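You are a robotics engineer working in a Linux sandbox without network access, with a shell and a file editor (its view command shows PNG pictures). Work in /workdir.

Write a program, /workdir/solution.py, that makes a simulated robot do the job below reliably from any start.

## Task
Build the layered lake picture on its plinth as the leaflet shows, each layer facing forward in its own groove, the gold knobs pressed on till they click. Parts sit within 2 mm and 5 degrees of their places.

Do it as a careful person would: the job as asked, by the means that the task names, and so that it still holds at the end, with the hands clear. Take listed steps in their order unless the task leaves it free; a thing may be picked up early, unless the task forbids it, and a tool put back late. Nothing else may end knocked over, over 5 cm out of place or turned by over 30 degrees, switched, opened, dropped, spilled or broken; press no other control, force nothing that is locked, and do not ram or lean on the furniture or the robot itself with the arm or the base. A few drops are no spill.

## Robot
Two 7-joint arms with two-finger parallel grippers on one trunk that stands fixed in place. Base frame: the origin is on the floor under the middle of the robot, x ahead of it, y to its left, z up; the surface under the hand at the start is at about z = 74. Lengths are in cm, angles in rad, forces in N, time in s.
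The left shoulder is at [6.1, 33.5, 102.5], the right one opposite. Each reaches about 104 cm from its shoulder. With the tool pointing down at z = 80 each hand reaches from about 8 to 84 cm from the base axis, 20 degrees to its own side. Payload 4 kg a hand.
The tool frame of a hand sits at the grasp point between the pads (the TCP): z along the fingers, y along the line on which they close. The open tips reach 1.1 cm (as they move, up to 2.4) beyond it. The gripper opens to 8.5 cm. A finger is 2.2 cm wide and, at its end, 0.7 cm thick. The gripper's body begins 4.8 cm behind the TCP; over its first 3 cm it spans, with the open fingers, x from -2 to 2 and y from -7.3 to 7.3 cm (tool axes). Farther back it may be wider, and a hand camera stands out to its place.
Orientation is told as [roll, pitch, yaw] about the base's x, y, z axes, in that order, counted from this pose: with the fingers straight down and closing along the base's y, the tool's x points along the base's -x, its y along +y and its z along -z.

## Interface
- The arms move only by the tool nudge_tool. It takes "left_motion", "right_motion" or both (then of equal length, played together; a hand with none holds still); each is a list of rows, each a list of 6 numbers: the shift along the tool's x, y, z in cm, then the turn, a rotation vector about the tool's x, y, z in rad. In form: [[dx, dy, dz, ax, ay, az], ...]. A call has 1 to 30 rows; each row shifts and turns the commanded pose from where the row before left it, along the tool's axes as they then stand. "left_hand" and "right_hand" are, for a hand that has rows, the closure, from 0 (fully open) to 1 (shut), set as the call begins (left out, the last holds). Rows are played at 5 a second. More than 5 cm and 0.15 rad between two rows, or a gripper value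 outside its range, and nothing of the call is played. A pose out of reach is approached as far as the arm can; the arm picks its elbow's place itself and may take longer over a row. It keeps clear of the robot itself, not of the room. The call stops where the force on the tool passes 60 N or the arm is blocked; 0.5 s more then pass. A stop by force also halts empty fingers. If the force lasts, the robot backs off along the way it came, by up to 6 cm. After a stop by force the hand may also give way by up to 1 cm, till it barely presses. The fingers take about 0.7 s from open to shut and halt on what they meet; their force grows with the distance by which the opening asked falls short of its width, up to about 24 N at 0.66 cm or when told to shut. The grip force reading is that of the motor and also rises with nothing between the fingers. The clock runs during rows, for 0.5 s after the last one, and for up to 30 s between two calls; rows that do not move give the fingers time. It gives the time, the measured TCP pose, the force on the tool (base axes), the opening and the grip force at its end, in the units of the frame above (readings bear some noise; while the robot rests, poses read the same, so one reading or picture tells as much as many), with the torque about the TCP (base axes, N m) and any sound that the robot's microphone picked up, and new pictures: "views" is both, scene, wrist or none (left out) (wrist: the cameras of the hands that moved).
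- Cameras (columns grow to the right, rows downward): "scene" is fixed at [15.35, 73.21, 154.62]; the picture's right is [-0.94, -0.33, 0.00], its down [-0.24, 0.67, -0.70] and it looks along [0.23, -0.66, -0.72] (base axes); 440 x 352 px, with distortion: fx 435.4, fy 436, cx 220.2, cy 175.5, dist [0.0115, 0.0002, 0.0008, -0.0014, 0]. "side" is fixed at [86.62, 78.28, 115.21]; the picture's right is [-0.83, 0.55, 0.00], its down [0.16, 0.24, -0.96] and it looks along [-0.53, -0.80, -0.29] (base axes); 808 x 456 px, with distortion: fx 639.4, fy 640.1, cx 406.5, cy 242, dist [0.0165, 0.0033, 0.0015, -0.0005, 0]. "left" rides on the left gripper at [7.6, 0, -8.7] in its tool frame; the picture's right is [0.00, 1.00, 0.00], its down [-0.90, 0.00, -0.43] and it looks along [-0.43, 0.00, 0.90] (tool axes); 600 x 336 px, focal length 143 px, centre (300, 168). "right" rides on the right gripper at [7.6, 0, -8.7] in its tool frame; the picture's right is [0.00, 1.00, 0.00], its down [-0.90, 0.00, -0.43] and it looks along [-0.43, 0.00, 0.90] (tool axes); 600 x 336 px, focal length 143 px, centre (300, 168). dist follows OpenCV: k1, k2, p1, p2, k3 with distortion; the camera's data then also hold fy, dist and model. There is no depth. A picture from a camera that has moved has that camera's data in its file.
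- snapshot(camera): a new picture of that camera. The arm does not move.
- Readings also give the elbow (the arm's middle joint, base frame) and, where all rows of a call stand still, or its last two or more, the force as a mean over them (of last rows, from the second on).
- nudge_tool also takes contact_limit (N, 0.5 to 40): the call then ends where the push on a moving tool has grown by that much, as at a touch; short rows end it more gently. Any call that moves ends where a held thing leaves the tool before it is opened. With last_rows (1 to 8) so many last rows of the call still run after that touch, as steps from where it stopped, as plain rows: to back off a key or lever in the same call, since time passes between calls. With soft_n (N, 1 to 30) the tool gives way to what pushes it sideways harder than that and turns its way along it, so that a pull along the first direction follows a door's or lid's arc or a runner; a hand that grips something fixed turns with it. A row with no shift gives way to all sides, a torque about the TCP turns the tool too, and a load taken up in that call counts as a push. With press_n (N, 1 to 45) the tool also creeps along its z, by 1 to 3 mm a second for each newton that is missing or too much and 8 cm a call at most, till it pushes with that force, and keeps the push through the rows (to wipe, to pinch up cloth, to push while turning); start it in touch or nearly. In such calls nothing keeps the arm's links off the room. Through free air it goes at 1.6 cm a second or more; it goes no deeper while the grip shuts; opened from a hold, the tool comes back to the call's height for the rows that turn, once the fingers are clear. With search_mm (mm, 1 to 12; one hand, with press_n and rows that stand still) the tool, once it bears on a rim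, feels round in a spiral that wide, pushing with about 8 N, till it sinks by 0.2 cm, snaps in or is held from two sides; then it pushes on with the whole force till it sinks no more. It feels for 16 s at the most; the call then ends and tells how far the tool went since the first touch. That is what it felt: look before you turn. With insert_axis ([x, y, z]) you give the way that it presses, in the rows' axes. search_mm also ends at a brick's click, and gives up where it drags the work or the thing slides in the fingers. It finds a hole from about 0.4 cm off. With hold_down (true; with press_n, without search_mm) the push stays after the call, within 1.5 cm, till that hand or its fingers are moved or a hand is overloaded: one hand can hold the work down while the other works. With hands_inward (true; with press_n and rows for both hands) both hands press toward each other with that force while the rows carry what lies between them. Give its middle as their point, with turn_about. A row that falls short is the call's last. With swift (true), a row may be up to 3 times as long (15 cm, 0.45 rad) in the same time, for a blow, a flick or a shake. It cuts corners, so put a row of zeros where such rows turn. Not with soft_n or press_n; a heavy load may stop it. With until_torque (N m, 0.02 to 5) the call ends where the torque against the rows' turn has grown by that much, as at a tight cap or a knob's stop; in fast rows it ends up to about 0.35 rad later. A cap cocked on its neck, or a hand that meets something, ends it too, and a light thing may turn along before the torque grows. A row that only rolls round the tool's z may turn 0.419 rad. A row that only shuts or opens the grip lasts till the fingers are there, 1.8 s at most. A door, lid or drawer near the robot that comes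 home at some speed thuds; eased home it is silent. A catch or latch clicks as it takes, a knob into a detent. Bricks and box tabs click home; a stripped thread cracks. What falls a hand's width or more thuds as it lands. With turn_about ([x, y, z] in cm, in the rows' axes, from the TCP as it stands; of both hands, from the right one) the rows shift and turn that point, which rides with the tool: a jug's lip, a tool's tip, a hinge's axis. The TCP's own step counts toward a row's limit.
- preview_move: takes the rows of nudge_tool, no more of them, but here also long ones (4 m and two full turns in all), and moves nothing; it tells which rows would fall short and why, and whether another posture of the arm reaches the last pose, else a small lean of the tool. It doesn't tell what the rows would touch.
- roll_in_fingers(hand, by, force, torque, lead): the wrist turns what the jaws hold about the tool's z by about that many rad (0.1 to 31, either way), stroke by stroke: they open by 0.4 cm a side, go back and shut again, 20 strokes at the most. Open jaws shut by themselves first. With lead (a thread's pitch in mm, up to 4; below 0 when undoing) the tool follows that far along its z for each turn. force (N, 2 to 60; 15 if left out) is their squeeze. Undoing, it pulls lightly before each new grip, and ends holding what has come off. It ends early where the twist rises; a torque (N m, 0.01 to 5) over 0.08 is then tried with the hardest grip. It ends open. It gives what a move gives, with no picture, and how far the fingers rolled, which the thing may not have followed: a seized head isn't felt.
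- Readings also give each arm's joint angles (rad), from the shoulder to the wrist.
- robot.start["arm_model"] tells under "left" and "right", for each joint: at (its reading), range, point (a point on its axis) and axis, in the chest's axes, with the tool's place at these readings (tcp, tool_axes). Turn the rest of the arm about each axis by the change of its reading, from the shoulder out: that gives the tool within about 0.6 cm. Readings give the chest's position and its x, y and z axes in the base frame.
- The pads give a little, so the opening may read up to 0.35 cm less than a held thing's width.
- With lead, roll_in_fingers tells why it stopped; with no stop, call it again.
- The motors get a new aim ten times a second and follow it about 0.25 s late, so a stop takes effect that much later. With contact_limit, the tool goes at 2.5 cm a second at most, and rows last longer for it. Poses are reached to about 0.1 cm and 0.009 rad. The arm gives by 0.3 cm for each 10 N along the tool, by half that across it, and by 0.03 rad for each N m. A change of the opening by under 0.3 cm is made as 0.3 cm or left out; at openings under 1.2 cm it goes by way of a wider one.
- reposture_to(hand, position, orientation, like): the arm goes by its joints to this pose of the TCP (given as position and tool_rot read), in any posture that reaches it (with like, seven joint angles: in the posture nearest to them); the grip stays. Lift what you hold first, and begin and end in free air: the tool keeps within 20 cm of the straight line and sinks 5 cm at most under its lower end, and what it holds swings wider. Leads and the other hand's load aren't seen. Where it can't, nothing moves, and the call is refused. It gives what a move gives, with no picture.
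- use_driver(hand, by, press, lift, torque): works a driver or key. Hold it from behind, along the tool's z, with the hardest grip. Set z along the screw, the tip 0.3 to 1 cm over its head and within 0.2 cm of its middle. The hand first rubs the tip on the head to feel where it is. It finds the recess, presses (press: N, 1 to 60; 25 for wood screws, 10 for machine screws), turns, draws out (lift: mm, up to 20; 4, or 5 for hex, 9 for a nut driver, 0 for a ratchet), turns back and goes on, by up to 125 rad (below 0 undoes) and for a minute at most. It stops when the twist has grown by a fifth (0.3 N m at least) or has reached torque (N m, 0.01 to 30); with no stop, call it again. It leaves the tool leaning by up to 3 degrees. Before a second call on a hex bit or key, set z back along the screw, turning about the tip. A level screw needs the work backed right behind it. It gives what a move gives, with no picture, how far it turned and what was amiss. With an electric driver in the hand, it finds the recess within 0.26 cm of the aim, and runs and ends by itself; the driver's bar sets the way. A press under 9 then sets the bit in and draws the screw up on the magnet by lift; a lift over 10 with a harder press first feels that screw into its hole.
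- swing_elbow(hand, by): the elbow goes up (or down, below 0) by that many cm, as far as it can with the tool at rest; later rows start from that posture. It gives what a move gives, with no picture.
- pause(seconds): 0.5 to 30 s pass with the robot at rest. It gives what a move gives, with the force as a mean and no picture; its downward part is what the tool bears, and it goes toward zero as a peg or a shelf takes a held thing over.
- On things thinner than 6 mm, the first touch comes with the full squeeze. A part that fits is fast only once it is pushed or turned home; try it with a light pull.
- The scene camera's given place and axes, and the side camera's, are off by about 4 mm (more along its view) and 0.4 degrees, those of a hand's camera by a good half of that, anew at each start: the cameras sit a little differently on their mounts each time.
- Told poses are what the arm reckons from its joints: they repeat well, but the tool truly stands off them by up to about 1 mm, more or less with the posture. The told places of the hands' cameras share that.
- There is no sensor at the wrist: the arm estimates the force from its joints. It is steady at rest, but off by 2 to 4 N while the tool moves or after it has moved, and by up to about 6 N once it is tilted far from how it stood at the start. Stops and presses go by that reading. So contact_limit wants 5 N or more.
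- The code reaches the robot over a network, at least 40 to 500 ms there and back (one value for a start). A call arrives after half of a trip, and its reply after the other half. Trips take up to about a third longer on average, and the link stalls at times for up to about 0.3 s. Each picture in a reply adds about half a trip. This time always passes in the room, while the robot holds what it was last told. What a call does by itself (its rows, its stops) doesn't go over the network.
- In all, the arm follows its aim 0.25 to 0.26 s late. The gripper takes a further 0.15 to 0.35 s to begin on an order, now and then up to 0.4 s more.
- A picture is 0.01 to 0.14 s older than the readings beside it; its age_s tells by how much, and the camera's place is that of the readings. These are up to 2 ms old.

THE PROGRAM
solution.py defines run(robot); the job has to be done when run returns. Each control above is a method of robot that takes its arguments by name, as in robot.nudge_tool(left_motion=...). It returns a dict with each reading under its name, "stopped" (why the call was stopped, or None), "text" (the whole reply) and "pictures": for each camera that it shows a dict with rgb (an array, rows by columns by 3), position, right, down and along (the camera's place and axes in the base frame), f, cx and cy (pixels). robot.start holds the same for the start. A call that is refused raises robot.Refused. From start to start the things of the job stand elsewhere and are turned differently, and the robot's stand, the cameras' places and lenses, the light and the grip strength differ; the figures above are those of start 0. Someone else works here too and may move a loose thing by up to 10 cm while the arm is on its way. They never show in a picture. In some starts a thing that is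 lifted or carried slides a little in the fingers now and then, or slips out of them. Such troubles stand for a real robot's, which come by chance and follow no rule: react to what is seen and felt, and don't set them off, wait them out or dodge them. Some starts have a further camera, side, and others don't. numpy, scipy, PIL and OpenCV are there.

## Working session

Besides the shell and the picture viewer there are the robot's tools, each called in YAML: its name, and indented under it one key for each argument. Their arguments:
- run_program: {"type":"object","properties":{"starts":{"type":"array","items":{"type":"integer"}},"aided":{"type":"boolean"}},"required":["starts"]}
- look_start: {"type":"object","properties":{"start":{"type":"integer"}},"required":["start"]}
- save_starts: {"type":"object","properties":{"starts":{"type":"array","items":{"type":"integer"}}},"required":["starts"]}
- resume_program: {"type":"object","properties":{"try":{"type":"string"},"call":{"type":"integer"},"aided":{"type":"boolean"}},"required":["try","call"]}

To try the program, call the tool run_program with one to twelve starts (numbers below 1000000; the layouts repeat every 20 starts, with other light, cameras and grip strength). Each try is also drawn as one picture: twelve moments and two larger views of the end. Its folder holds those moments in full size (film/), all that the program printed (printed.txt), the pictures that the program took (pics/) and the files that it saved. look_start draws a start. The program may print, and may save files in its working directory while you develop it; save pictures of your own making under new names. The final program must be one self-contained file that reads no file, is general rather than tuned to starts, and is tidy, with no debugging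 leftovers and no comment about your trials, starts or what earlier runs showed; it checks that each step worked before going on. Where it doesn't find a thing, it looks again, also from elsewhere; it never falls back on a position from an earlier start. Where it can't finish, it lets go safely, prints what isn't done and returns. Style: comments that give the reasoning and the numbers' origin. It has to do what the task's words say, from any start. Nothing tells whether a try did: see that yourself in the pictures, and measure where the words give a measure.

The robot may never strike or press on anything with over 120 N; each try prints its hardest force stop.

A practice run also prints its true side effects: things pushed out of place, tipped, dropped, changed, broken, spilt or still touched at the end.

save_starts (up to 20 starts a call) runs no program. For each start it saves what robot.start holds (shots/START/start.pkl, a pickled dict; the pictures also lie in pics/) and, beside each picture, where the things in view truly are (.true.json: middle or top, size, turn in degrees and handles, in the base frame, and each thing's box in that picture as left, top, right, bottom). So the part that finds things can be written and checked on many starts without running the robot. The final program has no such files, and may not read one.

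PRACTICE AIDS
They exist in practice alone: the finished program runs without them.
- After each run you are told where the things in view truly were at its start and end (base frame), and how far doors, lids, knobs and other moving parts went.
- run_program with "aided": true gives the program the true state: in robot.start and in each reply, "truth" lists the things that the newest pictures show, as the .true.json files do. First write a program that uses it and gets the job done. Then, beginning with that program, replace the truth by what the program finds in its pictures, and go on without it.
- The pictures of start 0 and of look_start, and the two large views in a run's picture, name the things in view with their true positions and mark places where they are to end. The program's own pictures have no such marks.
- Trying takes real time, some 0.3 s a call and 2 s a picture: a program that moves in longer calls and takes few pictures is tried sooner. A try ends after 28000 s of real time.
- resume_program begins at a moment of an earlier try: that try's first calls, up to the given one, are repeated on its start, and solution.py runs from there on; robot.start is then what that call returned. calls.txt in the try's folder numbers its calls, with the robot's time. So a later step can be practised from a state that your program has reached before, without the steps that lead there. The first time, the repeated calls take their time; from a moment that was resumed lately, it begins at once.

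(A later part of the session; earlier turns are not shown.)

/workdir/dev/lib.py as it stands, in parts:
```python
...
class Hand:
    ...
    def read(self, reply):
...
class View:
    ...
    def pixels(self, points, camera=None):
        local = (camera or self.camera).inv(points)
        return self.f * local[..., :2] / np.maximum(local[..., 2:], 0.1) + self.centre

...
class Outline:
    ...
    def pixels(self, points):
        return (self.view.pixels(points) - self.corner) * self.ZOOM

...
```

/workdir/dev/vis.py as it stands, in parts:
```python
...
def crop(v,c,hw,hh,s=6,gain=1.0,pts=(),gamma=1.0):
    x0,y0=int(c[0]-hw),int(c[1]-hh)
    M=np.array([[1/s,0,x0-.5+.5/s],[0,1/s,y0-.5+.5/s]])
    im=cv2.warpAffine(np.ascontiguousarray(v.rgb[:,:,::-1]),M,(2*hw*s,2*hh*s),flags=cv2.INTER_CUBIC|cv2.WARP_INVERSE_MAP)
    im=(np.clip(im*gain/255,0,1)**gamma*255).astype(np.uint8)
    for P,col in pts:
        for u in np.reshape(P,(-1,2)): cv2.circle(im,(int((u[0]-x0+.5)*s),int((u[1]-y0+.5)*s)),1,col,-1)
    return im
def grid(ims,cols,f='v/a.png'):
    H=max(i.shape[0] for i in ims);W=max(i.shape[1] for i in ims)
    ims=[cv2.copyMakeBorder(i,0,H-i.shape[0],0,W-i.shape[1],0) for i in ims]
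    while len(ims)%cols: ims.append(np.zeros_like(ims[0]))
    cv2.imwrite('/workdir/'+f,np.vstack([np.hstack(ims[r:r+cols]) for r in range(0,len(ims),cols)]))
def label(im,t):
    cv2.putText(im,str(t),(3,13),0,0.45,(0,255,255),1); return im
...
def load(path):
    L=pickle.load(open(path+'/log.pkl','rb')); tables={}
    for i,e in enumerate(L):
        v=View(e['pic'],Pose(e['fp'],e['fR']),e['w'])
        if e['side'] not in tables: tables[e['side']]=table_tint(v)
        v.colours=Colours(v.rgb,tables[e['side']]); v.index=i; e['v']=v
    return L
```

```bash
cd /workdir; cat src/m_builder.py
```

```text
# ---------------------------------------------------------------- the job

TOP = TABLE + PLINTH[2] + PANEL[2]      # of the sides' panels, once they stand in the plinth
CLEAR = TOP + 6.5                       # TCP height at which empty fingers pass over pins and knobs
SIDE_GRIPS = [(np.pi / 2, 1.4), (-np.pi / 2, 1.4), (0, 6.0), (np.pi, 6.0)]      # the tool's yaw, the width


def camera_over(point, z, yaw):
    """The tool pose, fingers down, that puts the camera at height z over the point."""
    pose = hand_down([0, 0, 0], yaw)
    return pose.shifted([point[0], point[1], z] - pose.R @ MOUNT.p)


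def refine(views, pose, edges, spread, reaches=(6, 3, 1.5), boxes=()):
    """Fit a thing's pose to the pictures; spread is its expected error along and about its axes."""
    fit = Fit(views, lambda x: [(v.camera, pose.moved(x)) for v in views], edges, np.zeros(6),
              np.maximum(spread, 1e-4), reaches, boxes)
    return pose.moved(fit.x), fit


class Builder:
    def __init__(self, robot):
        self.right, self.left = Hand(robot, "right"), Hand(robot, "left")
        self.parked, self.calibrated = set(), set()
        self.plinth = self.board = self.rack_board = self.plate = None
        self.built = []                 # (pose, low, high) of what stands on the plinth, in its frame
        self.marks = []                 # (pose, edges) of those things that help to measure it
        self.trim = {}                  # the shift that let the last layer in, for each way of holding it
        self.rack = {}                  # each layer's slot in the rack
        self.rack_pose = None
        self.crowns = []                # (seat, height) of the knobs and roses in their places
        self.overview, self.emptied = None, []      # the last high picture, and spots cleared since
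        self.leaflet_x = None

    # ---- hands

    def park(self, hand):
        """Out to its own side, clear of the other arm and of the work."""
        if hand not in self.parked:
            shoulder = hand.chain.points[1]
            place = [shoulder[0] + 36, shoulder[1] + np.copysign(18, shoulder[1]), TOP + 19]
            hand.travel(self.easiest(hand, [hand_down(place, k * np.pi / 4) for k in range(8)]), CLEAR + 4)
            self.parked.add(hand)

    def use(self, hand):
        self.park(self.left if hand is self.right else self.right)
        self.parked.discard(hand)
        if hand not in self.calibrated and self.plinth:
            self.calibrate(hand)

    @staticmethod
    def effort(hand, poses):
        """How far the last joint has to turn, and the tool to lean, to pass these poses; inf if out of reach."""
        postures = [hand.chain.posture(pose, margin=0.25) for pose in poses]
        if any(q is None for q in postures):
            return np.inf
        rolls = np.array([hand.q[6] + hand.q[2]] + [q[6] for q in postures])
        awkward = 4 * np.maximum(np.abs(rolls[1:]) - 2.2, 0).sum() + 30 * any(q[2] for q in postures)
        return np.abs(np.diff(rolls)).sum() + awkward + 100 * max(1 + pose.R[2, 2] for pose in poses)

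    def easiest(self, hand, options, poses=lambda option: [option], extra=0.0):
        efforts = np.array([self.effort(hand, poses(option)) for option in options]) + extra
        if not options or efforts.min() == np.inf:
            raise Trouble("out of the %s hand's reach" % hand.side)
        return options[int(efforts.argmin())]

    def look_down(self, hand, point, z, yaws=np.arange(8) * np.pi / 4):
        """A picture from over the point; from lower down if the arm can't hold the camera so high."""
        poses = [camera_over(point, z, yaw) for yaw in yaws]
        poses = [pose.at_height(min(pose.p[2], hand.chain.ceiling(pose) - 1)) for pose in poses]
        lowest = min(z + MOUNT.p[2], max(pose.p[2] for pose in poses)) - 3
        hand.travel(self.easiest(hand, [pose for pose in poses if pose.p[2] > max(lowest, CLEAR - 2)]), hand.safe)
        return hand.look()

    # ---- the plinth

    def boxes(self):
        return [Box(self.plinth * pose, low, high) for pose, low, high in self.built]

    def edges(self, view, pose):
        return plinth_edges(view, pose) + [e.placed(place) for place, more in self.marks for e in more(view, pose * place)]

    def track_plinth(self, view, held=()):
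        """Measure the plinth where it was last seen. False if it isn't there any more."""
        pose, fit = refine([view], self.plinth, self.edges, [0.5, 0.5, 0.05, 0, 0, 0.05],
                           boxes=self.boxes() + list(held))
        note("  plinth", view.index, fit.x[:3], "%.2f" % np.degrees(fit.x[5]), fit.error[:2], fit.count, fit.sought)
        if fit.share < 0.55 or fit.error[:2].max() > 0.1:
            return False
        self.plinth = pose.at_height(TABLE + PLINTH[2])
        return True

    def seek_plinth(self, hand):
        """Look for the plinth from high up, then measure it from nearer."""
        for shift in ([0, 0], [-6, -8], [-6, 8]):
            view = self.look_down(hand, self.plinth.p[:2] + shift, TOP + 27)
            pose, fit = find_plinth([view], self.plinth.p)
            last = self.plinth
            self.plinth = pose * flat(0, 0, 0, np.pi * (abs(wrap(pose.yaw - last.yaw)) > np.pi / 2))
            note("  sought plinth", pose.p, fit)
            if fit > 0.25 and self.track_plinth(view):
                return
            self.plinth = last
        raise Trouble("the plinth isn't to be seen")

    def face_plinth(self, view):
        """Settle which way the plinth faces: its dark slots lie toward the back."""
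        spots = np.array([[s * SLOT[0], y, -0.2] for s in (-1, 1) for y in np.arange(1.4, 3.1, 0.2)])
        ways = [self.plinth, self.plinth * flat(0, 0, 0, np.pi)]
        self.plinth = min(ways, key=lambda way: view.sample(view.pixels(way(spots)), view.colours.light).mean())

    def calibrate(self, hand):
        """Find how the camera sits on its mount, from three turns of the hand over the plinth."""
        for _ in range(3):
            away = self.plinth.p - hand.chain.points[0]
            yaws = np.arctan2(away[1], away[0]) - np.radians([70, 180, 290])
            views = []
            for yaw in yaws[::-1 if (hand.q[6] + hand.q[2]) < 0 else 1]:
                hand.travel(camera_over(self.plinth.p, TOP + 15.5, yaw), CLEAR)
                views.append(hand.look())
                if len(views) == 1 and not self.built:
                    self.plinth, _ = find_plinth(views, self.plinth.p)
                    self.face_plinth(views[0])
            guess = self.plinth
            # The mount is said to be off by about 3 mm and 0.3 degrees.
            fit = Fit(views, lambda x: [(v.told.moved(x[:6]), guess.moved(np.r_[x[6:9], 0, 0, x[9]])) for v in views],
                      self.edges, np.zeros(10), [0.3] * 3 + [0.005] * 3 + [1, 1, 0.02, 0.1], (7, 4, 2, 1.5), self.boxes())
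            note("cal", hand.side, MOUNT.R @ fit.x[:3], np.degrees(fit.x[3:6]), fit.x[6:9], fit.count, fit.sought)
            if fit.share > 0.75:
                hand.fix = Pose().moved(fit.x[:6])
                self.plinth = guess.moved(np.r_[fit.x[6:9], 0, 0, fit.x[9]])
                self.plinth.p[2] = TABLE + PLINTH[2]
                self.calibrated.add(hand)
                return
            self.seek_plinth(hand)
        raise Trouble("the %s camera could not be calibrated" % hand.side)

    def survey(self, hand):
        """Find the plinth and the two boards from high over the middle of the table."""
        for place in ([40, -4], [48, -14], [32, 4]):
            view = self.look_down(hand, place, TOP + 35, [0, -np.pi])
            plinth, plinth_fit = find_plinth([view])
            plate, plate_fit = find_plate([view], footprint(plinth, 10, 6.4))
            board, board_fit = find_board([view], near(plate.p, 14))
            rack, rack_fit = find_board([view], ~near(board.p, 25))
            note("survey", plinth.p, plinth_fit, plate.p, plate_fit, board.p, board_fit, rack.p, rack_fit)
            if min(plinth_fit, plate_fit) > 0.45 and min(board_fit, rack_fit) > 0.3:
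                self.plinth, self.board, self.rack_board = plinth, board, rack
                self.leaflet_x = board.p[0] + 16
                return
        raise Trouble("the plinth and the two boards aren't all to be seen")

    def hover(self, hand, pose_for, held_box):
        """Carry a part to pose_for(plinth), and look from there; follow the plinth if it has moved."""
        for _ in range(3):
            hand.travel(pose_for(self.plinth), hand.safe)
            view = hand.look()
            if self.track_plinth(view, held_box(view)):
                return view
            self.seek_plinth(hand)
        raise Trouble("the plinth can't be measured")

    # ---- the sides

    def board_views(self, hand, board):
        """Two pictures from over a board, and the board in them."""
        for _ in range(2):
            views = [self.look_down(hand, board.p[:2] + [6 * s, 3 * s], TOP + 27, [-np.pi / 2, np.pi / 2]) for s in (-1, 1)]
            found, fit = find_board(views, near(board.p, 14))
            note("  board", found.p, np.degrees(found.yaw), fit)
            if fit < 0.3:
                raise Trouble("a board isn't to be seen")
            moved, board = np.linalg.norm(found.p - board.p), found
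            if moved < 3:
                break
        return views, board

    def take_side(self, hand, slot):
        views, self.board = self.board_views(hand, self.board)
        sides = find_sides(views, footprint(self.board, *BOARD[:2]))
        if not sides:
            raise Trouble("no side stands on the board")
        side = min(sides, key=lambda side: np.linalg.norm(side.p - self.plinth.p))
        # The pads take the panel's back and the ribs, or, where the wrist can't turn so, its narrow ends.
        grips = [hand_down([RIB / 2, 0, PANEL[2] - 3.0 + finger_reach(width)], yaw) for yaw, width in SIDE_GRIPS]
        grip = self.easiest(hand, grips, lambda grip: [side * grip, self.plinth * slot * grip], np.array([0, 0, 15, 15]))
        width = SIDE_GRIPS[grips.index(grip)][1]
        end_on = self.easiest(hand, grips[:2], lambda look: [side * look, side * grip])
        for _ in range(3):
            hand.travel((side * end_on).raised(6), CLEAR, min(width + 2, 7.4))
            view = hand.look()
            side, fit = refine([view], side, side_edges, [0.4, 0.4, 0.05, 0.003, 0.003, 0.08])
            note("side seen", view.index, fit.x[:3], np.degrees(fit.x[3:]), fit.count, fit.sought)
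            if fit.share < 0.5:
                break
            if fit.share > 0.75:
                return self.take(hand, side, grip, width)
        raise Trouble("the side isn't where it was")

    def take(self, hand, part, grip, width):
        """Come down on a part and grip it. Returns its pose in the tool's frame, and a picture."""
        goal, opening = part * grip, hand.width
        hand.travel(goal.raised(np.clip(hand.aim.p[2] - goal.p[2], 3.5, 6)), hand.aim.p[2])
        if hand.lower(goal.p[2], 0.5, 8):
            hand.move(hand.aim.raised(4))
            raise Trouble("the fingers met something on the way down")
        if abs(hand.grip(0) - width) > 0.08 + 0.08 * width:
            got = hand.width
            hand.grip(opening)
            hand.move(hand.aim.raised(4))
            raise Trouble("the fingers closed to %.2f cm, not %.2f" % (got, width))
        hand.origin = goal, opening
        # The pads turn and centre the part; only its place along them stays as it was seen.
        view = hand.look()
        held = view.tool.inv * part
        return Pose(np.array([1, 0, 1]) * held.p + [0, grip.inv.p[1], 0], grip.inv.R), view

    def held_pose(self, view, held, edges, spread):
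        pose, fit = refine([view], view.tool * held, edges, spread, (7, 4, 2, 1.5))
        note("  held", view.index, fit.x[:3], np.degrees(fit.x[3:]), fit.count, fit.sought)
        return view.tool.inv * pose if fit.share > 0.5 else held

    def set_side(self, hand):
        # The far one first, so that the second needn't pass over it.
        slots = [flat(sign * SLOT[0], SLOT[1], 0, np.pi * (sign > 0)) for sign in (-1, 1)]
        slot = max((slot for slot in slots if not any(np.allclose(slot.p, pose.p) for pose, *_ in self.built)),
                   key=lambda slot: np.linalg.norm((self.plinth * slot).p - self.board.p))
        held, _ = self.take_side(hand, slot)
        width = hand.width
        hand.safe = CLEAR + 8.5
        hand.move((hand.aim.raised(2.4), 0.8))
        self.hover(hand, lambda plinth: (plinth * slot * held.inv).raised(TENON + 2.5),
                   lambda view: [Box(view.tool * held, *SIDE_BOX)])
        home = self.plinth * slot * held.inv
        # A touch beside the slot tells how far the side has slid in the pads.
        hand.move(home.shifted(0.5 * (self.plinth * slot).R[:, 0]).raised(TENON + 2.5))
        rim = hand.touch(home.p[2] + TENON - 0.25)
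        note("  rim %.2f" % (rim - home.p[2] - TENON))
        if not hand.feed(home, rim, rim - TENON + 0.1, pattern(0.13, 0.45)):
            raise Trouble("the side's tenon doesn't go into its slot")
        hand.press(10)
        note("  side depth %.2f" % (rim - hand.pose.p[2]))
        if rim - hand.pose.p[2] < TENON - 0.2:
            raise Trouble("the side sticks in its slot")
        hand.let_go(min(width + 2, 7.4), 6)
        self.built.append((slot, *SIDE_BOX))
        self.marks.append((slot, top_edges))
        self.track_plinth(hand.look())

    # ---- the layers

    def read_rack(self, hand, names):
        """Find the rack, and by their colours which of these layers stands in which slot."""
        views, self.rack_board = self.board_views(hand, self.rack_board)
        slots = [self.rack[name] for name in names] if self.rack else list(range(-3, 4))
        self.rack_pose, fit = find_rack(views, slots, self.rack_board)
        tints = [layer_tint(views, self.rack_pose * Pose([0, RACK_PITCH * k, 0])) for k in slots]
        costs = np.array([[unlike(seen, name) for seen in tints] for name in names])
        _, chosen = linear_sum_assignment(costs)
        note("rack", self.rack_pose.p, np.degrees(self.rack_pose.yaw), fit, chosen, costs[np.arange(len(names)), chosen])
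        if fit < 0.3:
            raise Trouble("the layers aren't to be seen in their rack")
        self.rack = {name: slots[k] for name, k in zip(names, chosen)}

    def take_layer(self, hand, name, groove):
        names = list(LAYERS)
        if self.rack_pose is None:
            self.read_rack(hand, names[names.index(name):])
        stand = Pose([0, RACK_PITCH * self.rack[name], 0])
        layer = self.rack_pose * stand
        # The top bar sits deep in the pads. A lean serves where the rack is too near for the elbow.
        grips = [hand_down([0, 0, LAYER[2] - depth], yaw, lean) * Pose([0, 0, -finger_reach(0)])
                 for yaw in (0, np.pi) for lean, depth in ((0, 2.8), (0.45, 2.1))]
        grip = self.easiest(hand, grips, lambda grip: [layer * grip, self.plinth * groove * grip])
        for _ in range(3):
            over = camera_over(layer.p, layer.p[2] + LAYER[2] + 15.5, (layer * grip).yaw - np.pi)
            hand.travel(over * Pose([0.3, 0, 0]), hand.aim.p[2] if _ else CLEAR, 1.7)
            view = hand.look()
            layer, fit = refine([view], layer, layer_edges, [0.6, 0.4, 0.3, 0.003, 0.002, 0.04], (7, 7, 3, 1.5))
            layer = flat(*layer.p[:2], TABLE + BOARD[2], layer.yaw)
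            note(name, view.index, fit.x[:3], np.degrees(fit.x[3:]), fit.error[:2], fit.count, fit.sought)
            if fit.share < 0.5:
                break
            if fit.share > 0.8 and fit.error[0] < 0.06:
                self.rack_pose = layer * stand.inv
                return self.take(hand, layer, grip, 2 * LAYER[1])
        self.rack_pose = None
        raise Trouble("the %s layer isn't where it was" % name)

    @staticmethod
    def corner_shift(view, held):
        """How far along its length the held layer's lower corner is seen from its place; None if unclear."""
        _, fit = refine([view], view.tool * held, layer_corner, [1, 0, 0, 0, 0, 0], (8, 3))
        return fit.x[0] if fit.share > 0.5 else None

    def set_layer(self, hand, name):
        groove = Pose([0, SLOT[1] + GROOVE_PITCH * (3 - list(LAYERS).index(name)), 0])
        held, _ = self.take_layer(hand, name, groove)
        hand.safe = CLEAR + 8.5
        hand.move((hand.aim.raised(1.6), 0.8))
        # From behind the plinth, the lower corner shows against the table and the frame is in sight.
        view = self.hover(hand, lambda plinth: plinth * Pose([0, 7.5, PANEL[2] + 3.5]) * held.inv,
                          lambda view: [Box(view.tool * held, *LAYER_BOX)])
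        note("  corner", self.corner_shift(view, held))
        self.slide_in(hand, self.plinth * groove, held, name)
        hand.safe = CLEAR
        self.built.append((groove, *LAYER_BOX))
        hand.move(hand.aim.raised(4))
        self.track_plinth(hand.look())

    def slide_in(self, hand, seat, held, name):
        """Lower a layer into its grooves; where it lands on a side, try a little further along or across."""
        way = held.R[0, 0] > 0
        # The fingers are thicker than the gap to the last layer, so they stop just over its top.
        tips = (seat * held.inv)([[-1.1, 0, finger_reach(0)], [1.1, 0, finger_reach(0)]])[:, 2].min()
        hand.move((seat * held.inv).raised(PANEL[2] + 3.5))
        for shift in [(0, 0), (0.13, 0), (-0.13, 0), (0.26, 0), (-0.26, 0), (0, 0.2), (0, -0.2),
                      (0.15, 0.2), (-0.15, -0.2), (0.15, -0.2), (-0.15, 0.2), (0.4, 0), (-0.4, 0)]:
            shift = self.trim.get(way, 0) + np.r_[shift, 0]
            home = seat * Pose(shift) * held.inv
            hand.move(home.at_height(hand.aim.p[2]))
            if not hand.lower(home.p[2] + PANEL[2] - 0.6, 0.3, 6) and not hand.lower(home.p[2] + TOP + 0.1 - tips, 0.5, 8):
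                self.trim[way] = shift / 2
                break
            note("  blocked", shift, hand.pose.p - home.p, hand.reply[hand.side + "_moment"])
            hand.move(hand.aim.at_height(max(hand.pose.p[2], home.p[2] + PANEL[2]) + 0.5))
        else:
            raise Trouble("the %s layer doesn't slide in" % name)
        hand.play([hand.aim] * 2, 1.3)
        hand.origin = None
        # If the shutting fingers meet nothing, the layer has run down to its seat; else they push it there.
        if hand.grip(0) > 0.12:
            over = hand.aim
            hand.grip(1.3)
            hand.move(over.raised(4))
            hand.grip(0)
            if hand.lower(over.p[2] - 0.2, 0.4, 12) and hand.pose.p[2] > over.p[2]:
                raise Trouble("the %s layer sticks in its grooves" % name)

    # ---- the top plate

    def set_plate(self, hand):
        seat = Pose([0, SLOT[1], PANEL[2] + PLATE[2]])
        view = self.look_down(hand, self.board.p, TOP + 24)
        plate, fit = find_plate([view], footprint(self.plinth, 10, 6.4))
        if fit < 0.45:
            raise Trouble("the top plate isn't to be seen")
        plate = plate.at_height(TABLE + 2.3)
        # The pads take the long edges, and end 0.6 cm under the plate. It fits either way round.
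        grips = [hand_down([0, 0, finger_reach(2 * PLATE[1]) - PLATE[2] - 0.6], yaw) for yaw in (0, np.pi)]
        ways = [(grip, seat * flat(0, 0, 0, yaw)) for grip in grips for yaw in (0, np.pi)]
        grip, seat = self.easiest(hand, ways, lambda way: [plate * way[0], self.plinth * way[1] * way[0]])
        hand.travel(plate * grip * Pose([-MOUNT.p[0] + 1, 0, -10]), CLEAR, 6.9)
        view = hand.look()
        plate, fit = refine([view], plate, plate_edges, [0.5, 0.5, 0.3, 0, 0, 0.05])
        note("plate", view.index, plate.p, fit.x[:3], np.degrees(fit.x[3:]), fit.count, fit.sought)
        if fit.share < 0.6:
            raise Trouble("the top plate isn't where it was")
        held, _ = self.take(hand, plate, grip, 2 * PLATE[1])
        hand.safe = CLEAR + 1
        hand.move((hand.aim.raised(1.6), 0.8))
        # The plate would hide the frame, so the camera looks from in front of its middle.
        aside = Pose([-(seat * held.inv)(MOUNT.p)[0], -8, PIN + 4])
        view = self.hover(hand, lambda plinth: plinth * aside * seat * held.inv,
                          lambda view: [Box(view.tool * held, *PLATE_BOX)])
        held = self.held_pose(view, held, held_plate_edges, [0.2, 0.1, 0.5, 0.01, 0.04, 0.01])
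        home = self.plinth * seat * held.inv
        hand.move(home.raised(PIN + 4), home.raised(PIN + 0.5))
        hand.look()
        hand.lower(home.p[2] - 0.3, 0.3)
        note("  plate depth", hand.pose.p - home.p)
        if hand.pose.p[2] > home.p[2] + 0.5:
            hand.look()
            hand.press(12, 2, search_mm=3)
        hand.press(10)
        note("  plate depth", hand.pose.p - home.p)
        hand.look()
        if hand.pose.p[2] > home.p[2] + 0.4:
            raise Trouble("the top plate didn't go down over the pins")
        hand.let_go(6.9, 6)
        self.built.append((seat, *PLATE_BOX))
        self.marks = [(seat, fitted_plate_edges)]
        self.track_plinth(hand.look())
```

```bash
cd /workdir; cat src/n_small.py
```

```text
    # ---- knobs and roses

    def obstacles(self):
        """What the gripper has to keep off, but for the table and the small loose things."""
        x, y, z = PLINTH
        # The leaflet leans back by some 30 degrees from a foot that lies 16 cm or more beyond the boards' middle.
        leaflet = Pose([self.leaflet_x, self.plinth.p[1], TABLE], turn([0, 0.5, 0]))
        return [Box(self.plinth, [-x, -y, -z], [x, y, 0]),
                Box(self.plinth * Pose([0, SLOT[1], 0]), [-PLATE[0], -PANEL[1], 0], [PLATE[0], PANEL[1], PANEL[2] + PLATE[2]]),
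                Box(self.board, np.negative(BOARD), [*BOARD[:2], 0]),
                Box(self.rack_board, np.negative(BOARD), [*BOARD[:2], 1.2]),
                Box(leaflet, [0, -32, 0], [30, 32, 32]),
                *(Box(self.plinth * seat, [-1, -1, 0], [1, 1, height]) for seat, height in self.crowns)]

    def close_looks(self, hand, point, taken):
        """Pictures of a point from three sides and from 15 cm up; from sides other than those already taken."""
        boxes, hull = self.obstacles(), np.r_[BODY, finger_points(6, 7)]
        options, extra = [], []
        for z in (15, 20, 24):
            for yaw in np.arange(12) * np.pi / 6:
                poses = [camera_over(point + about_z(yaw) @ [x, y, 0], point[2] + z, yaw) for x, y in ((2, -8), (-7, 0), (2, 8))]
                poses = [pose for pose in poses if clearance(pose(hull), boxes) > 1.2
                         and not any(box.hides(pose(MOUNT.p), point[None], 1.3)[0] for box in boxes[1:2])]
                ways = [pose for a, b in zip(poses, poses[1:]) for pose in hand.line(b, 2, a)]
                if len(poses) > 1 and all(clearance(pose(hull), boxes) > 0.8 for pose in ways):
                    options.append(poses)
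                    extra.append(z + 6 * (3 - len(poses)) + sum(8 * np.cos(yaw - view.tool.yaw) ** 2 for view in taken[:1]))
            if sum(len(poses) == 3 for poses in options) > 4:
                break
        try:
            poses = self.easiest(hand, options, lambda poses: poses, np.array(extra))
        except Trouble:
            return []
        self.approach(hand, poses[0], 7.0)
        views = [hand.look()]
        for pose in poses[1:]:
            hand.move(pose)
            views.append(hand.look())
        return views

    def approach(self, hand, goal, opening=None):
        """Go to a pose: low, if the way there is free, else over the frame."""
        low = max(min(hand.aim.p[2], goal.p[2] + 4), goal.p[2], TABLE + 8)
        way, hull = hand.route(goal, low, hand.aim, hand.q), np.r_[BODY, finger_points(2, 7), [[0, 0, 5]]]
        boxes = self.obstacles()
        free = way and all(clearance(pose(hull), boxes) > 1.5 for pose in way[0] if pose.p[2] >= low - 0.01)
        hand.travel(goal, low if free else hand.safe, opening)

    def inspect(self, hand, kind, point):
        """Look closely at a spot. Returns the pose of the part there and its outlines, or None."""
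        views = []
        for _ in range(3):
            views += self.close_looks(hand, point, views)
            outlines = [o for o in (Outline(view, point, kind, hand.table) for view in views) if 1.5 < o.area < 7]
            if len(outlines) < 2 or (kind is not PinkRose and (goldness(outlines) > 0) != (kind is Knob)):
                note("  not", kind.name, point, len(outlines), len(outlines) > 1 and goldness(outlines))
                return None
            pose, cost, lead = pose_small(outlines, kind, point)
            note("  small", kind.name, views[-1].index, pose([0, 0, 1 if kind is Knob else 1.3]), pose.R[:, 2], "cost %.2f lead %.2f" % (cost, lead))
            point = pose([0, 0, kind.middle])
            if cost > 2.2:                # not the same in all pictures: it may have been moved meanwhile
                views = []
            elif lead > 0.3 or len(views) > 3:
                # What rests on a level top has that top's height, which is known better than it is seen.
                gap = LEVELS - lowest(pose, kind)
                gap = gap[np.abs(gap).argmin()]
                pose = pose.raised(gap * (-0.2 < gap < 0.45))
                for outline in outlines:
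                    outline.note_ground(pose, kind)
                return pose, outlines
        return None

    def locate(self, hand, kind):
        """Find a loose part of this kind, from one high place after another."""
        middle = (self.plinth.p[:2] + self.board.p[:2]) / 2
        places = [middle + [-4, 0], middle + [8, 0], self.plinth.p[:2] + [-8, 14], self.plinth.p[:2] + [8, 12],
                  self.board.p[:2] + [-8, -14]]
        tried = []
        for place in [None] * (self.overview is not None) + places:
            if place is not None:
                self.overview = self.look_down(hand, place, TOP + 26, [0, np.pi])
            for point in small_spots(self.overview, kind, self.obstacles()[1:2], middle):
                taken = tried + self.emptied * (place is None) + [(self.plinth * seat).p for seat, _ in self.crowns]
                if not 12 < point[0] < self.leaflet_x + 3 or any(np.linalg.norm((point - other)[:2]) < 2 for other in taken):
                    continue
                found = self.inspect(hand, kind, point)
                if found:
                    self.emptied.append(point)
                    return found
                tried.append(point)
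            if place is not None:
                self.emptied = []
        raise Trouble("no loose %s is to be seen" % kind.name)

    def plan_carry(self, hand, kind, part, outlines, goals):
        """How to carry a round part to one of the goals: (pick, put, grip), or None.

        The tool leans against the part's axis; about that axis it is free to turn, at both ends.
        """
        boxes, best = self.obstacles(), (np.inf, None)
        fingers, wide = finger_points(kind.width, kind.width + 1.2), finger_points(kind.width, kind.width + 2) * [1.4, 1, 1]
        spins = [flat(0, 0, 0, yaw) for yaw in np.radians(np.arange(0, 360, 20))]

        def ends(places, grip, loose):
            found = []
            for place in (place * spin for place in places for spin in spins):
                tool = place * grip
                if tool.R[2, 2] > -np.cos(0.9) or abs(tool.R[2, 1]) > 0.35:
                    continue
                # From the seat the hand also steps aside, to bring the camera over it.
                poses = [tool] if loose else [tool, tool * Pose(-MOUNT.p * [1, 1, 0])]
                rise = min(hand.chain.ceiling(pose) - pose.p[2] for pose in poses)
                room = clearance(tool(BODY), boxes) if rise > 4 else 0
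                q = hand.chain.posture(tool.raised(2), margin=0.25) if room > 0.7 and self_clear(tool) else None
                if q is not None and not (loose and occupied(tool(BODY), outlines).any()):
                    cost = 4 * max(abs(q[6]) - 2.2, 0) + 30 * bool(q[2]) + 30 * (1 + tool.R[2, 2]) + 20 * abs(tool.R[2, 1])
                    crowd = occupied(tool(wide), outlines).sum() if loose else 0
                    found.append((cost + 6 * max(2 - room, 0) + 0.3 * max(10 - rise, 0) + 0.3 * crowd, q[6], place))
            return found

        for lean in np.radians(sorted(np.arange(-172.5, 181, 7.5), key=abs)):
            tilts = np.radians([tilt_of(part), tilt_of(goals[0])])
            grips = round_grips(kind, lean) if all(abs(abs(lean) - tilt) < 0.9 for tilt in tilts) else []
            if not grips or 30 * max(1 - np.cos(abs(lean) - tilt) for tilt in tilts) + 8 * grips[0][0] > best[0]:
                continue
            picks = ends([part], grips[len(grips) // 3][1], True)
            puts = ends(goals, grips[len(grips) // 3][1], False) if picks else []
            for flaw, grip in grips if puts else []:
                free = [end for end in puts if clearance((end[2] * grip)(fingers), boxes) > 0.12]
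                pairs = [(a[0] + b[0] + 8 * flaw + 0.7 * abs(a[1] - b[1]) + 0.5 * abs(a[1] - hand.q[6] - hand.q[2]), (a[2], b[2], grip))
                         for a in picks if free and clearance((a[2] * grip)(fingers), boxes) > 0.15
                         and not occupied((a[2] * grip)(fingers), outlines).any() for b in free]
                best = min([best] + pairs, key=lambda option: option[0])
                if 8 * flaw > best[0]:
                    break
        return best[1]


    def take_small(self, hand, kind, part, grip):
        self.approach(hand, (part * grip).raised(3.5), kind.width + 1.2)
        shift = seen_shift(hand, hand.look(), kind, part)
        note("  before grip", shift)
        if shift is None or np.linalg.norm(shift) > 0.6:
            raise Trouble("the %s isn't where it was" % kind.name)
        held, view = self.take(hand, part, grip, kind.width)
        hand.safe = CLEAR + 2
        hand.move((hand.aim.raised(2), 0.7))
        return held, view

    def free_spot(self, hand, point):
        """A place near the point, well within reach, with bare and level ground all round it."""
        colours = self.overview.colours
        bare = np.where(footprint(self.board, BOARD[0] + 1, BOARD[1] + 1),
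                        *(plan(self.overview, ground, TABLE + 0.4) > 0.5 for ground in (colours.plain, colours.table)))
        on = footprint(self.board, BOARD[0] - 3, BOARD[1] - 3)
        off = ~footprint(self.board, BOARD[0] + 3, BOARD[1] + 3) & ~footprint(self.rack_board, BOARD[0] + 3, BOARD[1] + 3)
        room = ndimage.distance_transform_edt(ndimage.binary_closing(bare)) * CELL * (on | off)

        def distance(other):
            return np.linalg.norm(GRID - other[:2], axis=-1)

        cost = (0.2 * distance(point) + np.abs(distance(hand.chain.points[1]) - 40) + 8 * np.maximum(5 - room, 0)
                + 2 * np.maximum(22 - distance(self.plinth.p), 0) + 2 * np.maximum(34 - GRID[..., 0], 0)
                + 2 * np.maximum(GRID[..., 0] + 12 - self.leaflet_x, 0) + 10 * ~on + 1000 * (room < 2.5))
        at = np.unravel_index(cost.argmin(), cost.shape)
        if room[at] < 2.5:
            raise Trouble("there is no free place on the table")
        return np.r_[GRID[at], TABLE + BOARD[2] * on[at]]

    @staticmethod
    def resting(kind, spot, tilt, heading):
        pose = along(tilted(tilt, heading))
        return pose.shifted(spot - [*pose([0, 0, kind.middle])[:2], lowest(pose, kind) - 0.05])

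    def put_down(self, hand, kind, goal):
        """Set a held knob or rose down, the tool at this pose, and draw back."""
        hand.travel(goal.raised(2.2), hand.safe)
        hand.touch(goal.p[2])
        hand.let_go(kind.width + 0.9, 4)

    def fetch_small(self, hand, kind, goal):
        """Pick up a part in a grip that will do at the goal; one that lies awkwardly is first turned over."""
        def onward(part, outlines):
            # Only a standing knob can be held deep enough in the pads for its pin.
            lying = kind is Knob and tilt_of(part) > 20
            return self.plan_carry(hand, kind, part, outlines, [self.resting(kind, spot, 0, 0) if lying else goal]), lying

        found = self.locate(hand, kind)
        for _ in range(4):
            part, outlines = found
            spot = self.free_spot(hand, part.p)
            way, detour = onward(part, outlines)
            for tilt in kind.rests:
                if way is None:
                    rests = [self.resting(kind, spot, tilt, heading) for heading in range(0, 360 if tilt else 1, 45)]
                    good = [rest for rest in rests if onward(rest, [])[0]]
                    way, detour = self.plan_carry(hand, kind, part, outlines, good or rests), True
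            if way is None:
                break
            pick, put, grip = way
            note("  way", detour, spot, "lean %.0f pick %.0f put %.0f" % (180 - tilt_of(grip), 180 - tilt_of(pick * grip), 180 - tilt_of(put * grip)), grip.R[2, 0] < 0, grip.inv([0, 0, np.mean(kind.flank)]))
            held, view = self.take_small(hand, kind, pick, grip)
            if not detour:
                return held, put, view
            self.put_down(hand, kind, put * held.inv)
            self.emptied = [point for point in self.emptied if np.linalg.norm(point - spot) > 3]
            found = self.inspect(hand, kind, put([0, 0, kind.middle]))
            if found is None:
                break
        raise Trouble("the %s can't be gripped as it lies" % kind.name)

    def place_knob(self, hand, seat):
        """Put a knob loosely over its pin. Returns the tool's pose there and the middle of the knob's top."""
        top = Pose([0, SLOT[1], PANEL[2] + PLATE[2]])
        held, put, first = self.fetch_small(hand, Knob, self.plinth * seat)
        grip = (self.plinth * seat).inv * put * held.inv
        # The frame has some play on the plinth, so the pin is found from the plate, seen from right above it.
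        view = self.hover(hand, lambda plinth: (plinth * seat * grip * Pose(-MOUNT.p * [1, 1, 0])).raised(3.5),
                          lambda view: [Box(view.tool * held, [-1, -1, 0], [1, 1, 3.5])])
        plate, fit = refine([view], self.plinth * top, fitted_plate_edges, [0.15, 0.15, 0.03, 0, 0, 0.01], (3, 1.5))
        note("  plate", view.index, fit.x[:3], np.degrees(fit.x[5]), fit.error[:2], fit.count, fit.sought)
        note("  in hand", *[None if s is None else v.tool.R.T @ s for v in (first, view) for s in [seen_shift(hand, v, Knob, v.tool * held)]])
        home = plate * top.inv * seat * grip
        depth = PIN - PLATE[2]
        # A touch off the pin's middle tells how far the knob has slid in the pads.
        aside = home.shifted(0.35 * home.R[:, 1])
        hand.move(aside.raised(3.5), aside.raised(depth + 2))
        rim = hand.touch(home.p[2] + depth - 0.25)
        note("  rim %.2f" % (rim - home.p[2] - depth))
        # The hole has under 1 mm of play and the arm scatters by half that, so the nearest places get two goes.
        if not hand.feed(home, rim, max(rim - depth, home.p[2]) + 0.2, pattern(0.11, 0.25) + pattern(0.1, 0.42)):
            raise Trouble("the knob doesn't go on its pin")
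        middle = np.r_[(hand.pose * held).p[:2], (self.plinth * seat).p[2] + Knob.height]
        hand.let_go(Knob.width + 0.8, 3.5)
        return home, middle

    def set_knob(self, hand, sign):
        seat = Pose([sign * SLOT[0], SLOT[1], PANEL[2] + PLATE[2]])
        tool, middle = self.place_knob(hand, seat)
        # The pads would slide along the knob before it clicks, so their tips press it home.
        for _ in range(2):
            high = hand.feel(tool, middle, 0.7)
            note("  top %.2f" % high)
            if high < -0.35:
                raise Trouble("the knob isn't on its pin")
            clicked = any(hand.press(force) for force in (16, 22, 30))
            note("  pressed", clicked, hand.pose.p - tool.p)
            hand.move(hand.aim.raised(4))
            if clicked:
                self.crowns.append((seat, Knob.height))
                return
        raise GiveUp("the knob doesn't click")

    def set_rose(self, hand, kind, sign):
        seat = Pose([sign * ROSE_HOLE[0], ROSE_HOLE[1], -PEG])
        # The pads reach past the flower for a surer hold; the rose drops the last 0.55 cm by itself.
        held, put, first = self.fetch_small(hand, kind, (self.plinth * seat).raised(0.55))
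        grip = (self.plinth * seat).inv * put.raised(-0.55) * held.inv
        view = self.hover(hand, lambda plinth: plinth * Pose([0, -3.5, PEG + 2.2]) * seat * grip,
                          lambda view: [Box(view.tool * held, [-1.2, -1.2, -1], [1.2, 1.2, kind.height])])
        plinth, fit = refine([view], self.plinth, plinth_edges, [0.15, 0.15, 0.03, 0, 0, 0.01], (3, 1.5), self.boxes())
        note("  front", view.index, fit.x[:3], np.degrees(fit.x[5]), fit.error[:2], fit.count, fit.sought)
        home = plinth * seat * grip
        # A touch beside the hole tells how far the rose has slid in the pads.
        aside = home.shifted(-sign * plinth.R[:, 0])
        hand.move(aside.raised(PEG + 2.2))
        rim = hand.touch(home.p[2] + PEG - 0.25)
        slid = rim - home.p[2] - PEG
        shifts = [seen_shift(hand, first, kind, first.tool * held), seen_shift(hand, view, kind, (view.tool * held).raised(-slid))]
        note("  rim %.2f" % slid, *[None if s is None else v.tool.R.T @ s for v, s in zip((first, view), shifts)])
        end = max(rim - PEG, home.p[2] + 0.55) + 0.05
        if not hand.feed(home, rim, end, [np.zeros(3)]):
            hand.press(9, 2, search_mm=4)
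            note("  search", hand.pose.p - home.p, "%.2f %.2f" % (rim - hand.pose.p[2], rim - end))
            if hand.pose.p[2] > rim - 0.6 * (rim - end) and not hand.feed(home, rim, end, pattern(0.11, 0.4)):
                raise Trouble("the %s doesn't go into its hole" % kind.name)
        hand.let_go(kind.width + 0.6, 3)
        high = hand.feel(home, (plinth * seat)([0, 0, kind.height]), 0.7)
        note("  rose top %.2f" % high)
        if high > 0.15:
            hand.press(8)
            note("  pressed", hand.pose.p - home.p)
        hand.move(hand.aim.raised(4))
        hand.look()
        if high < -0.35:
            raise Trouble("the %s isn't in its hole" % kind.name)
        self.crowns.append((seat, kind.height))

    # ---- the whole job

    def recover(self, hand):
        """After a failed step: put back what the hand holds, and take the hand up."""
        if hand.origin and hand.width > 0.15:
            place, opening = hand.origin
            try:
                hand.travel(place.raised(3.5), hand.safe)
            except Trouble:
                place = place.at_height(TABLE + 2.5)        # then wherever it is, but set down, not dropped
            hand.touch(place.p[2])
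            hand.let_go(opening, 4)
        hand.origin, hand.safe, self.overview = None, CLEAR, None
        hand.move(hand.aim.at_height(max(hand.aim.p[2], min(CLEAR, hand.chain.ceiling(hand.aim)))))

    def attempt(self, step, hands, *arguments):
        """Do a step with the first hand; where it fails, start it afresh with the next."""
        for hand in hands:
            try:
                self.use(hand)
                note("==", step.__name__, arguments, hand.side, hand.robot.n, "t%.0f" % hand.robot.t)
                return step(hand, *arguments)
            except FAILURES as why:
                reason = why
                note("!!", step.__name__, why, hand.robot.n, traceback.format_exc()[-400:] * (not isinstance(why, Trouble)))
                print("!!", step.__name__, why)
                with suppress(*FAILURES):
                    hand.look()
                    self.recover(hand)
        raise GiveUp(reason)

    def build(self):
        right, left = [self.right] * 4, [self.left] * 4
        either = [self.right, self.right, self.left, self.right, self.right]
        steps = [("the look at the kit", self.survey, right),
                 ("the first side", self.set_side, right),
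                 ("the second side", self.set_side, right),
                 *(("the %s layer" % name, self.set_layer, left, name) for name in LAYERS),
                 ("the top plate", self.set_plate, right),
                 ("the left knob", self.set_knob, either, -1),
                 ("the right knob", self.set_knob, either, 1),
                 ("the green rose", self.set_rose, either, GreenRose, 1),
                 ("the pink rose", self.set_rose, either, PinkRose, -1)]
        for number, (_, *step) in enumerate(steps):
            try:
                self.attempt(*step)
            except GiveUp as why:
                print("Stopped: %s. Not done: %s." % (why, ", ".join(name for name, *_ in steps[number:])))
                break
        else:
            print("The lake picture is built.")
        for hand in (self.left, self.right):
            with suppress(*FAILURES):
                self.park(hand)
```

```bash
cd /workdir; ls runs; grep -l crack runs/*/notes.txt; ls runs/017_start2; tail -5 runs/017_start2/calls.txt | cut -c1-400; cat runs/018_start21/printed.txt | tail -20 | cut -c1-600; python3 - <<'E'
import json
t=json.load(open('shots/1/pics/000_scene.true.json'))
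for u in (t if isinstance(t,list) else t.get('things',t)): 
    if 'rose' in str(u) or 'knob' in str(u): print(u)
E
```

```text
002_start0
003_start0
004_start0
005_start0
006_start13
006_start18
006_start2
006_start6
007_start0
007_start13
007_start6
008_start0
008_start13
008_start6
009_start10
009_start13
009_start15
009_start18
009_start2
009_start6
010_start10
010_start13
010_start15
010_start18
010_start2
010_start6
011_start22
011_start24
011_start26
011_start30
011_start33
011_start35
011_start37
011_start38
012_start22
012_start24
012_start33
012_start37
012_start46
012_start55
012_start58
013_start37
014_start37
015_start13
015_start15
015_start18
015_start2
015_start24
015_start37
015_start4
015_start6
016_start1
016_start10
016_start13
016_start15
016_start18
016_start2
016_start22
016_start24
016_start33
016_start6
016_start7
016_start8
017_start10
017_start13
017_start18
017_start2
017_start22
017_start24
017_start6
018_start1
018_start2
018_start21
018_start41
runs/017_start2/notes.txt
runs/017_start6/notes.txt
runs/018_start1/notes.txt
runs/018_start21/notes.txt
calls.txt
film
film.png
log.pkl
notes.txt
pics
printed.txt
solution.py
523 885.0 s nudge_tool
524 885.9 s nudge_tool
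525 886.0 s snapshot
526 887.3 s nudge_tool
527 890.6 s nudge_tool
{'name': 'pegged paper rose', 'centre': [46.0, -15.5, 76.1], 'size': [2.4, 2.4, 2.6], 'yaw': -56.0, 'tilt': 0, 'foot_top_z': [74.8, 77.4], 'box': [166, 122, 173, 130]}
{'name': 'pegged paper rose', 'centre': [40.1, -28.7, 76.1], 'size': [2.4, 2.4, 2.6], 'yaw': -170.0, 'tilt': 0, 'foot_top_z': [74.8, 77.4], 'box': [169, 91, 177, 99]}
{'name': 'gold knob', 'centre': [52.9, -11.4, 75.8], 'size': [1.9, 1.9, 2.0], 'yaw': -52.0, 'tilt': 0, 'foot_top_z': [74.8, 76.8], 'box': [149, 140, 156, 149]}
{'name': 'gold knob', 'centre': [40.9, -20.1, 75.8], 'size': [1.9, 1.9, 2.0], 'yaw': 16.0, 'tilt': 0, 'foot_top_z': [74.8, 76.8], 'box': [177, 109, 185, 118]}
```

```bash
cd /workdir; cat dev/vis.py; ls runs/018_start21/pics | head -20; python3 - <<'E'
import pickle,numpy as np
for s in (1,21,41):
    L=pickle.load(open(f'runs/018_start{s}/log.pkl','rb'))
    for i,l in enumerate(L):
        print(s,i,l['n'],np.round(l['ap'],1),[(t['name'][-10:],t['centre'],t['size'],t['tilt']) for t in l['truth'] if 'rose' in t['name'] or 'petal' in t['name']])
E
```

```text
exec(open('/workdir/dev/lib.py').read())
def note(*a): pass
import pickle,glob,json,sys,time
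np.set_printoptions(suppress=True,precision=2,linewidth=220)
def truth(e,name): return [t for t in e['truth'] if t['name']==name]
def crop(v,c,hw,hh,s=6,gain=1.0,pts=(),gamma=1.0):
    x0,y0=int(c[0]-hw),int(c[1]-hh)
    M=np.array([[1/s,0,x0-.5+.5/s],[0,1/s,y0-.5+.5/s]])
    im=cv2.warpAffine(np.ascontiguousarray(v.rgb[:,:,::-1]),M,(2*hw*s,2*hh*s),flags=cv2.INTER_CUBIC|cv2.WARP_INVERSE_MAP)
    im=(np.clip(im*gain/255,0,1)**gamma*255).astype(np.uint8)
    for P,col in pts:
        for u in np.reshape(P,(-1,2)): cv2.circle(im,(int((u[0]-x0+.5)*s),int((u[1]-y0+.5)*s)),1,col,-1)
    return im
def grid(ims,cols,f='v/a.png'):
    H=max(i.shape[0] for i in ims);W=max(i.shape[1] for i in ims)
    ims=[cv2.copyMakeBorder(i,0,H-i.shape[0],0,W-i.shape[1],0) for i in ims]
    while len(ims)%cols: ims.append(np.zeros_like(ims[0]))
    cv2.imwrite('/workdir/'+f,np.vstack([np.hstack(ims[r:r+cols]) for r in range(0,len(ims),cols)]))
def label(im,t):
    cv2.putText(im,str(t),(3,13),0,0.45,(0,255,255),1); return im
def foundpts(F,i,v,part,cam=None):
    P,n,t=F.found[i]; at=v.pixels(part(P),cam); return [(at,(0,255,0)),(at+n*(t-(at*n).sum(1))[:,None],(0,0,255))]
def load(path):
    L=pickle.load(open(path+'/log.pkl','rb')); tables={}
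    for i,e in enumerate(L):
        v=View(e['pic'],Pose(e['fp'],e['fR']),e['w'])
        if e['side'] not in tables: tables[e['side']]=table_tint(v)
        v.colours=Colours(v.rgb,tables[e['side']]); v.index=i; e['v']=v
    return L
000_left.json
000_left.png
000_right.json
000_right.png
000_scene.json
000_scene.png
000_side.json
000_side.png
005_right.json
005_right.png
006_right.json
006_right.png
009_right.json
009_right.png
011_right.json
011_right.png
169_right.json
169_right.png
171_right.json
171_right.png
1 0 3 [ 47.6  -4.  112.5] [('paper rose', [46.0, -15.5, 76.1], [2.4, 2.4, 2.6], 0), ('paper rose', [40.1, -28.7, 76.1], [2.4, 2.4, 2.6], 0)]
1 1 4 [ 47.6  -4.  112.5] [('paper rose', [46.0, -15.5, 76.1], [2.4, 2.4, 2.6], 0), ('paper rose', [40.1, -28.7, 76.1], [2.4, 2.4, 2.6], 0)]
1 2 6 [ 46.  -15.5  84. ] [('paper rose', [46.0, -15.5, 76.1], [2.4, 2.4, 2.6], 0), ('paper rose', [40.1, -28.7, 76.1], [2.4, 2.4, 2.6], 0)]
1 3 8 [ 46.  -15.5  84. ] [('paper rose', [46.0, -15.5, 76.1], [2.4, 2.4, 2.6], 0), ('paper rose', [40.1, -28.7, 76.1], [2.4, 2.4, 2.6], 0)]
1 4 138 [ 46.  -15.5  82. ] [('paper rose', [46.6, -14.2, 75.5], [2.4, 2.4, 2.6], 68), ('paper rose', [41.4, -31.4, 75.6], [2.4, 2.4, 2.6], 61)]
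1 5 140 [ 40.1 -28.7  84. ] [('paper rose', [46.6, -14.2, 75.5], [2.4, 2.4, 2.6], 68), ('paper rose', [41.4, -31.4, 75.6], [2.4, 2.4, 2.6], 61)]
1 6 142 [ 41.4 -31.4  84. ] [('paper rose', [46.6, -14.2, 75.5], [2.4, 2.4, 2.6], 68), ('paper rose', [41.4, -31.4, 75.6], [2.4, 2.4, 2.6], 61)]
21 0 4 [ 47.5  -4.  112.5] [('paper rose', [46.0, -15.5, 76.1], [2.4, 2.4, 2.6], 0), ('paper rose', [40.1, -28.7, 76.1], [2.4, 2.4, 2.6], 0)]
21 1 5 [ 47.5  -4.  112.5] [('paper rose', [46.0, -15.5, 76.1], [2.4, 2.4, 2.6], 0), ('paper rose', [40.1, -28.7, 76.1], [2.4, 2.4, 2.6], 0)]
21 2 7 [ 46.  -15.5  84. ] [('paper rose', [46.0, -15.5, 76.1], [2.4, 2.4, 2.6], 0), ('paper rose', [40.1, -28.7, 76.1], [2.4, 2.4, 2.6], 0)]
21 3 9 [ 46.  -15.5  84. ] [('paper rose', [46.0, -15.5, 76.1], [2.4, 2.4, 2.6], 0), ('paper rose', [40.1, -28.7, 76.1], [2.4, 2.4, 2.6], 0)]
21 4 139 [ 46.  -15.5  82. ] [('paper rose', [47.4, -16.0, 75.4], [2.4, 2.4, 2.6], 69), ('paper rose', [41.6, -31.3, 75.6], [2.4, 2.4, 2.6], 61)]
21 5 141 [ 40.1 -28.7  84. ] [('paper rose', [47.4, -16.0, 75.4], [2.4, 2.4, 2.6], 69), ('paper rose', [41.6, -31.3, 75.6], [2.4, 2.4, 2.6], 61)]
21 6 143 [ 41.6 -31.3  84. ] [('paper rose', [47.4, -16.0, 75.4], [2.4, 2.4, 2.6], 69), ('paper rose', [41.6, -31.3, 75.6], [2.4, 2.4, 2.6], 61)]
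41 0 4 [ 47.6  -4.  112.4] [('paper rose', [46.0, -15.5, 76.1], [2.4, 2.4, 2.6], 0), ('paper rose', [40.1, -28.7, 76.1], [2.4, 2.4, 2.6], 0)]
41 1 5 [ 47.6  -4.  112.4] [('paper rose', [46.0, -15.5, 76.1], [2.4, 2.4, 2.6], 0), ('paper rose', [40.1, -28.7, 76.1], [2.4, 2.4, 2.6], 0)]
41 2 7 [ 46.  -15.5  84. ] [('paper rose', [46.0, -15.5, 76.1], [2.4, 2.4, 2.6], 0), ('paper rose', [40.1, -28.7, 76.1], [2.4, 2.4, 2.6], 0)]
41 3 9 [ 46.  -15.5  84. ] [('paper rose', [46.0, -15.5, 76.1], [2.4, 2.4, 2.6], 0), ('paper rose', [40.1, -28.7, 76.1], [2.4, 2.4, 2.6], 0)]
41 4 139 [ 46.  -15.5  82. ] [('paper rose', [46.7, -15.8, 75.6], [2.4, 2.4, 2.6], 62), ('paper rose', [40.8, -29.8, 76.1], [2.4, 2.4, 2.6], 0)]
41 5 141 [ 40.1 -28.7  84. ] [('paper rose', [46.7, -15.8, 75.6], [2.4, 2.4, 2.6], 62), ('paper rose', [40.8, -29.8, 76.1], [2.4, 2.4, 2.6], 0)]
41 6 143 [ 40.8 -29.8  84. ] [('paper rose', [46.7, -15.8, 75.6], [2.4, 2.4, 2.6], 62), ('paper rose', [40.8, -29.8, 76.1], [2.4, 2.4, 2.6], 0)]
41 7 216 [ 40.8 -29.8  81.6] [('paper rose', [46.7, -15.8, 75.6], [2.4, 2.4, 2.6], 62), ('paper rose', [40.8, -29.7, 76.1], [2.4, 2.4, 2.6], 0)]
```

```bash
cd /workdir; cat > dev/t40.py <<'E'
exec(open('/workdir/dev/vis.py').read())
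ims=[]
for s in (1,21,41):
    L=load(f'runs/018_start{s}')
    for i in (3,4):
        e=L[i]; v=e['v']; t=[t for t in e['truth'] if 'rose' in t['name']][0]
        ims.append(label(crop(v,v.pixels(np.array(t['centre'])),36,36,5),f'{s} {i}'))
grid(ims,3*1+1)
E
python3 dev/t40.py
```

```text
(no output)
```

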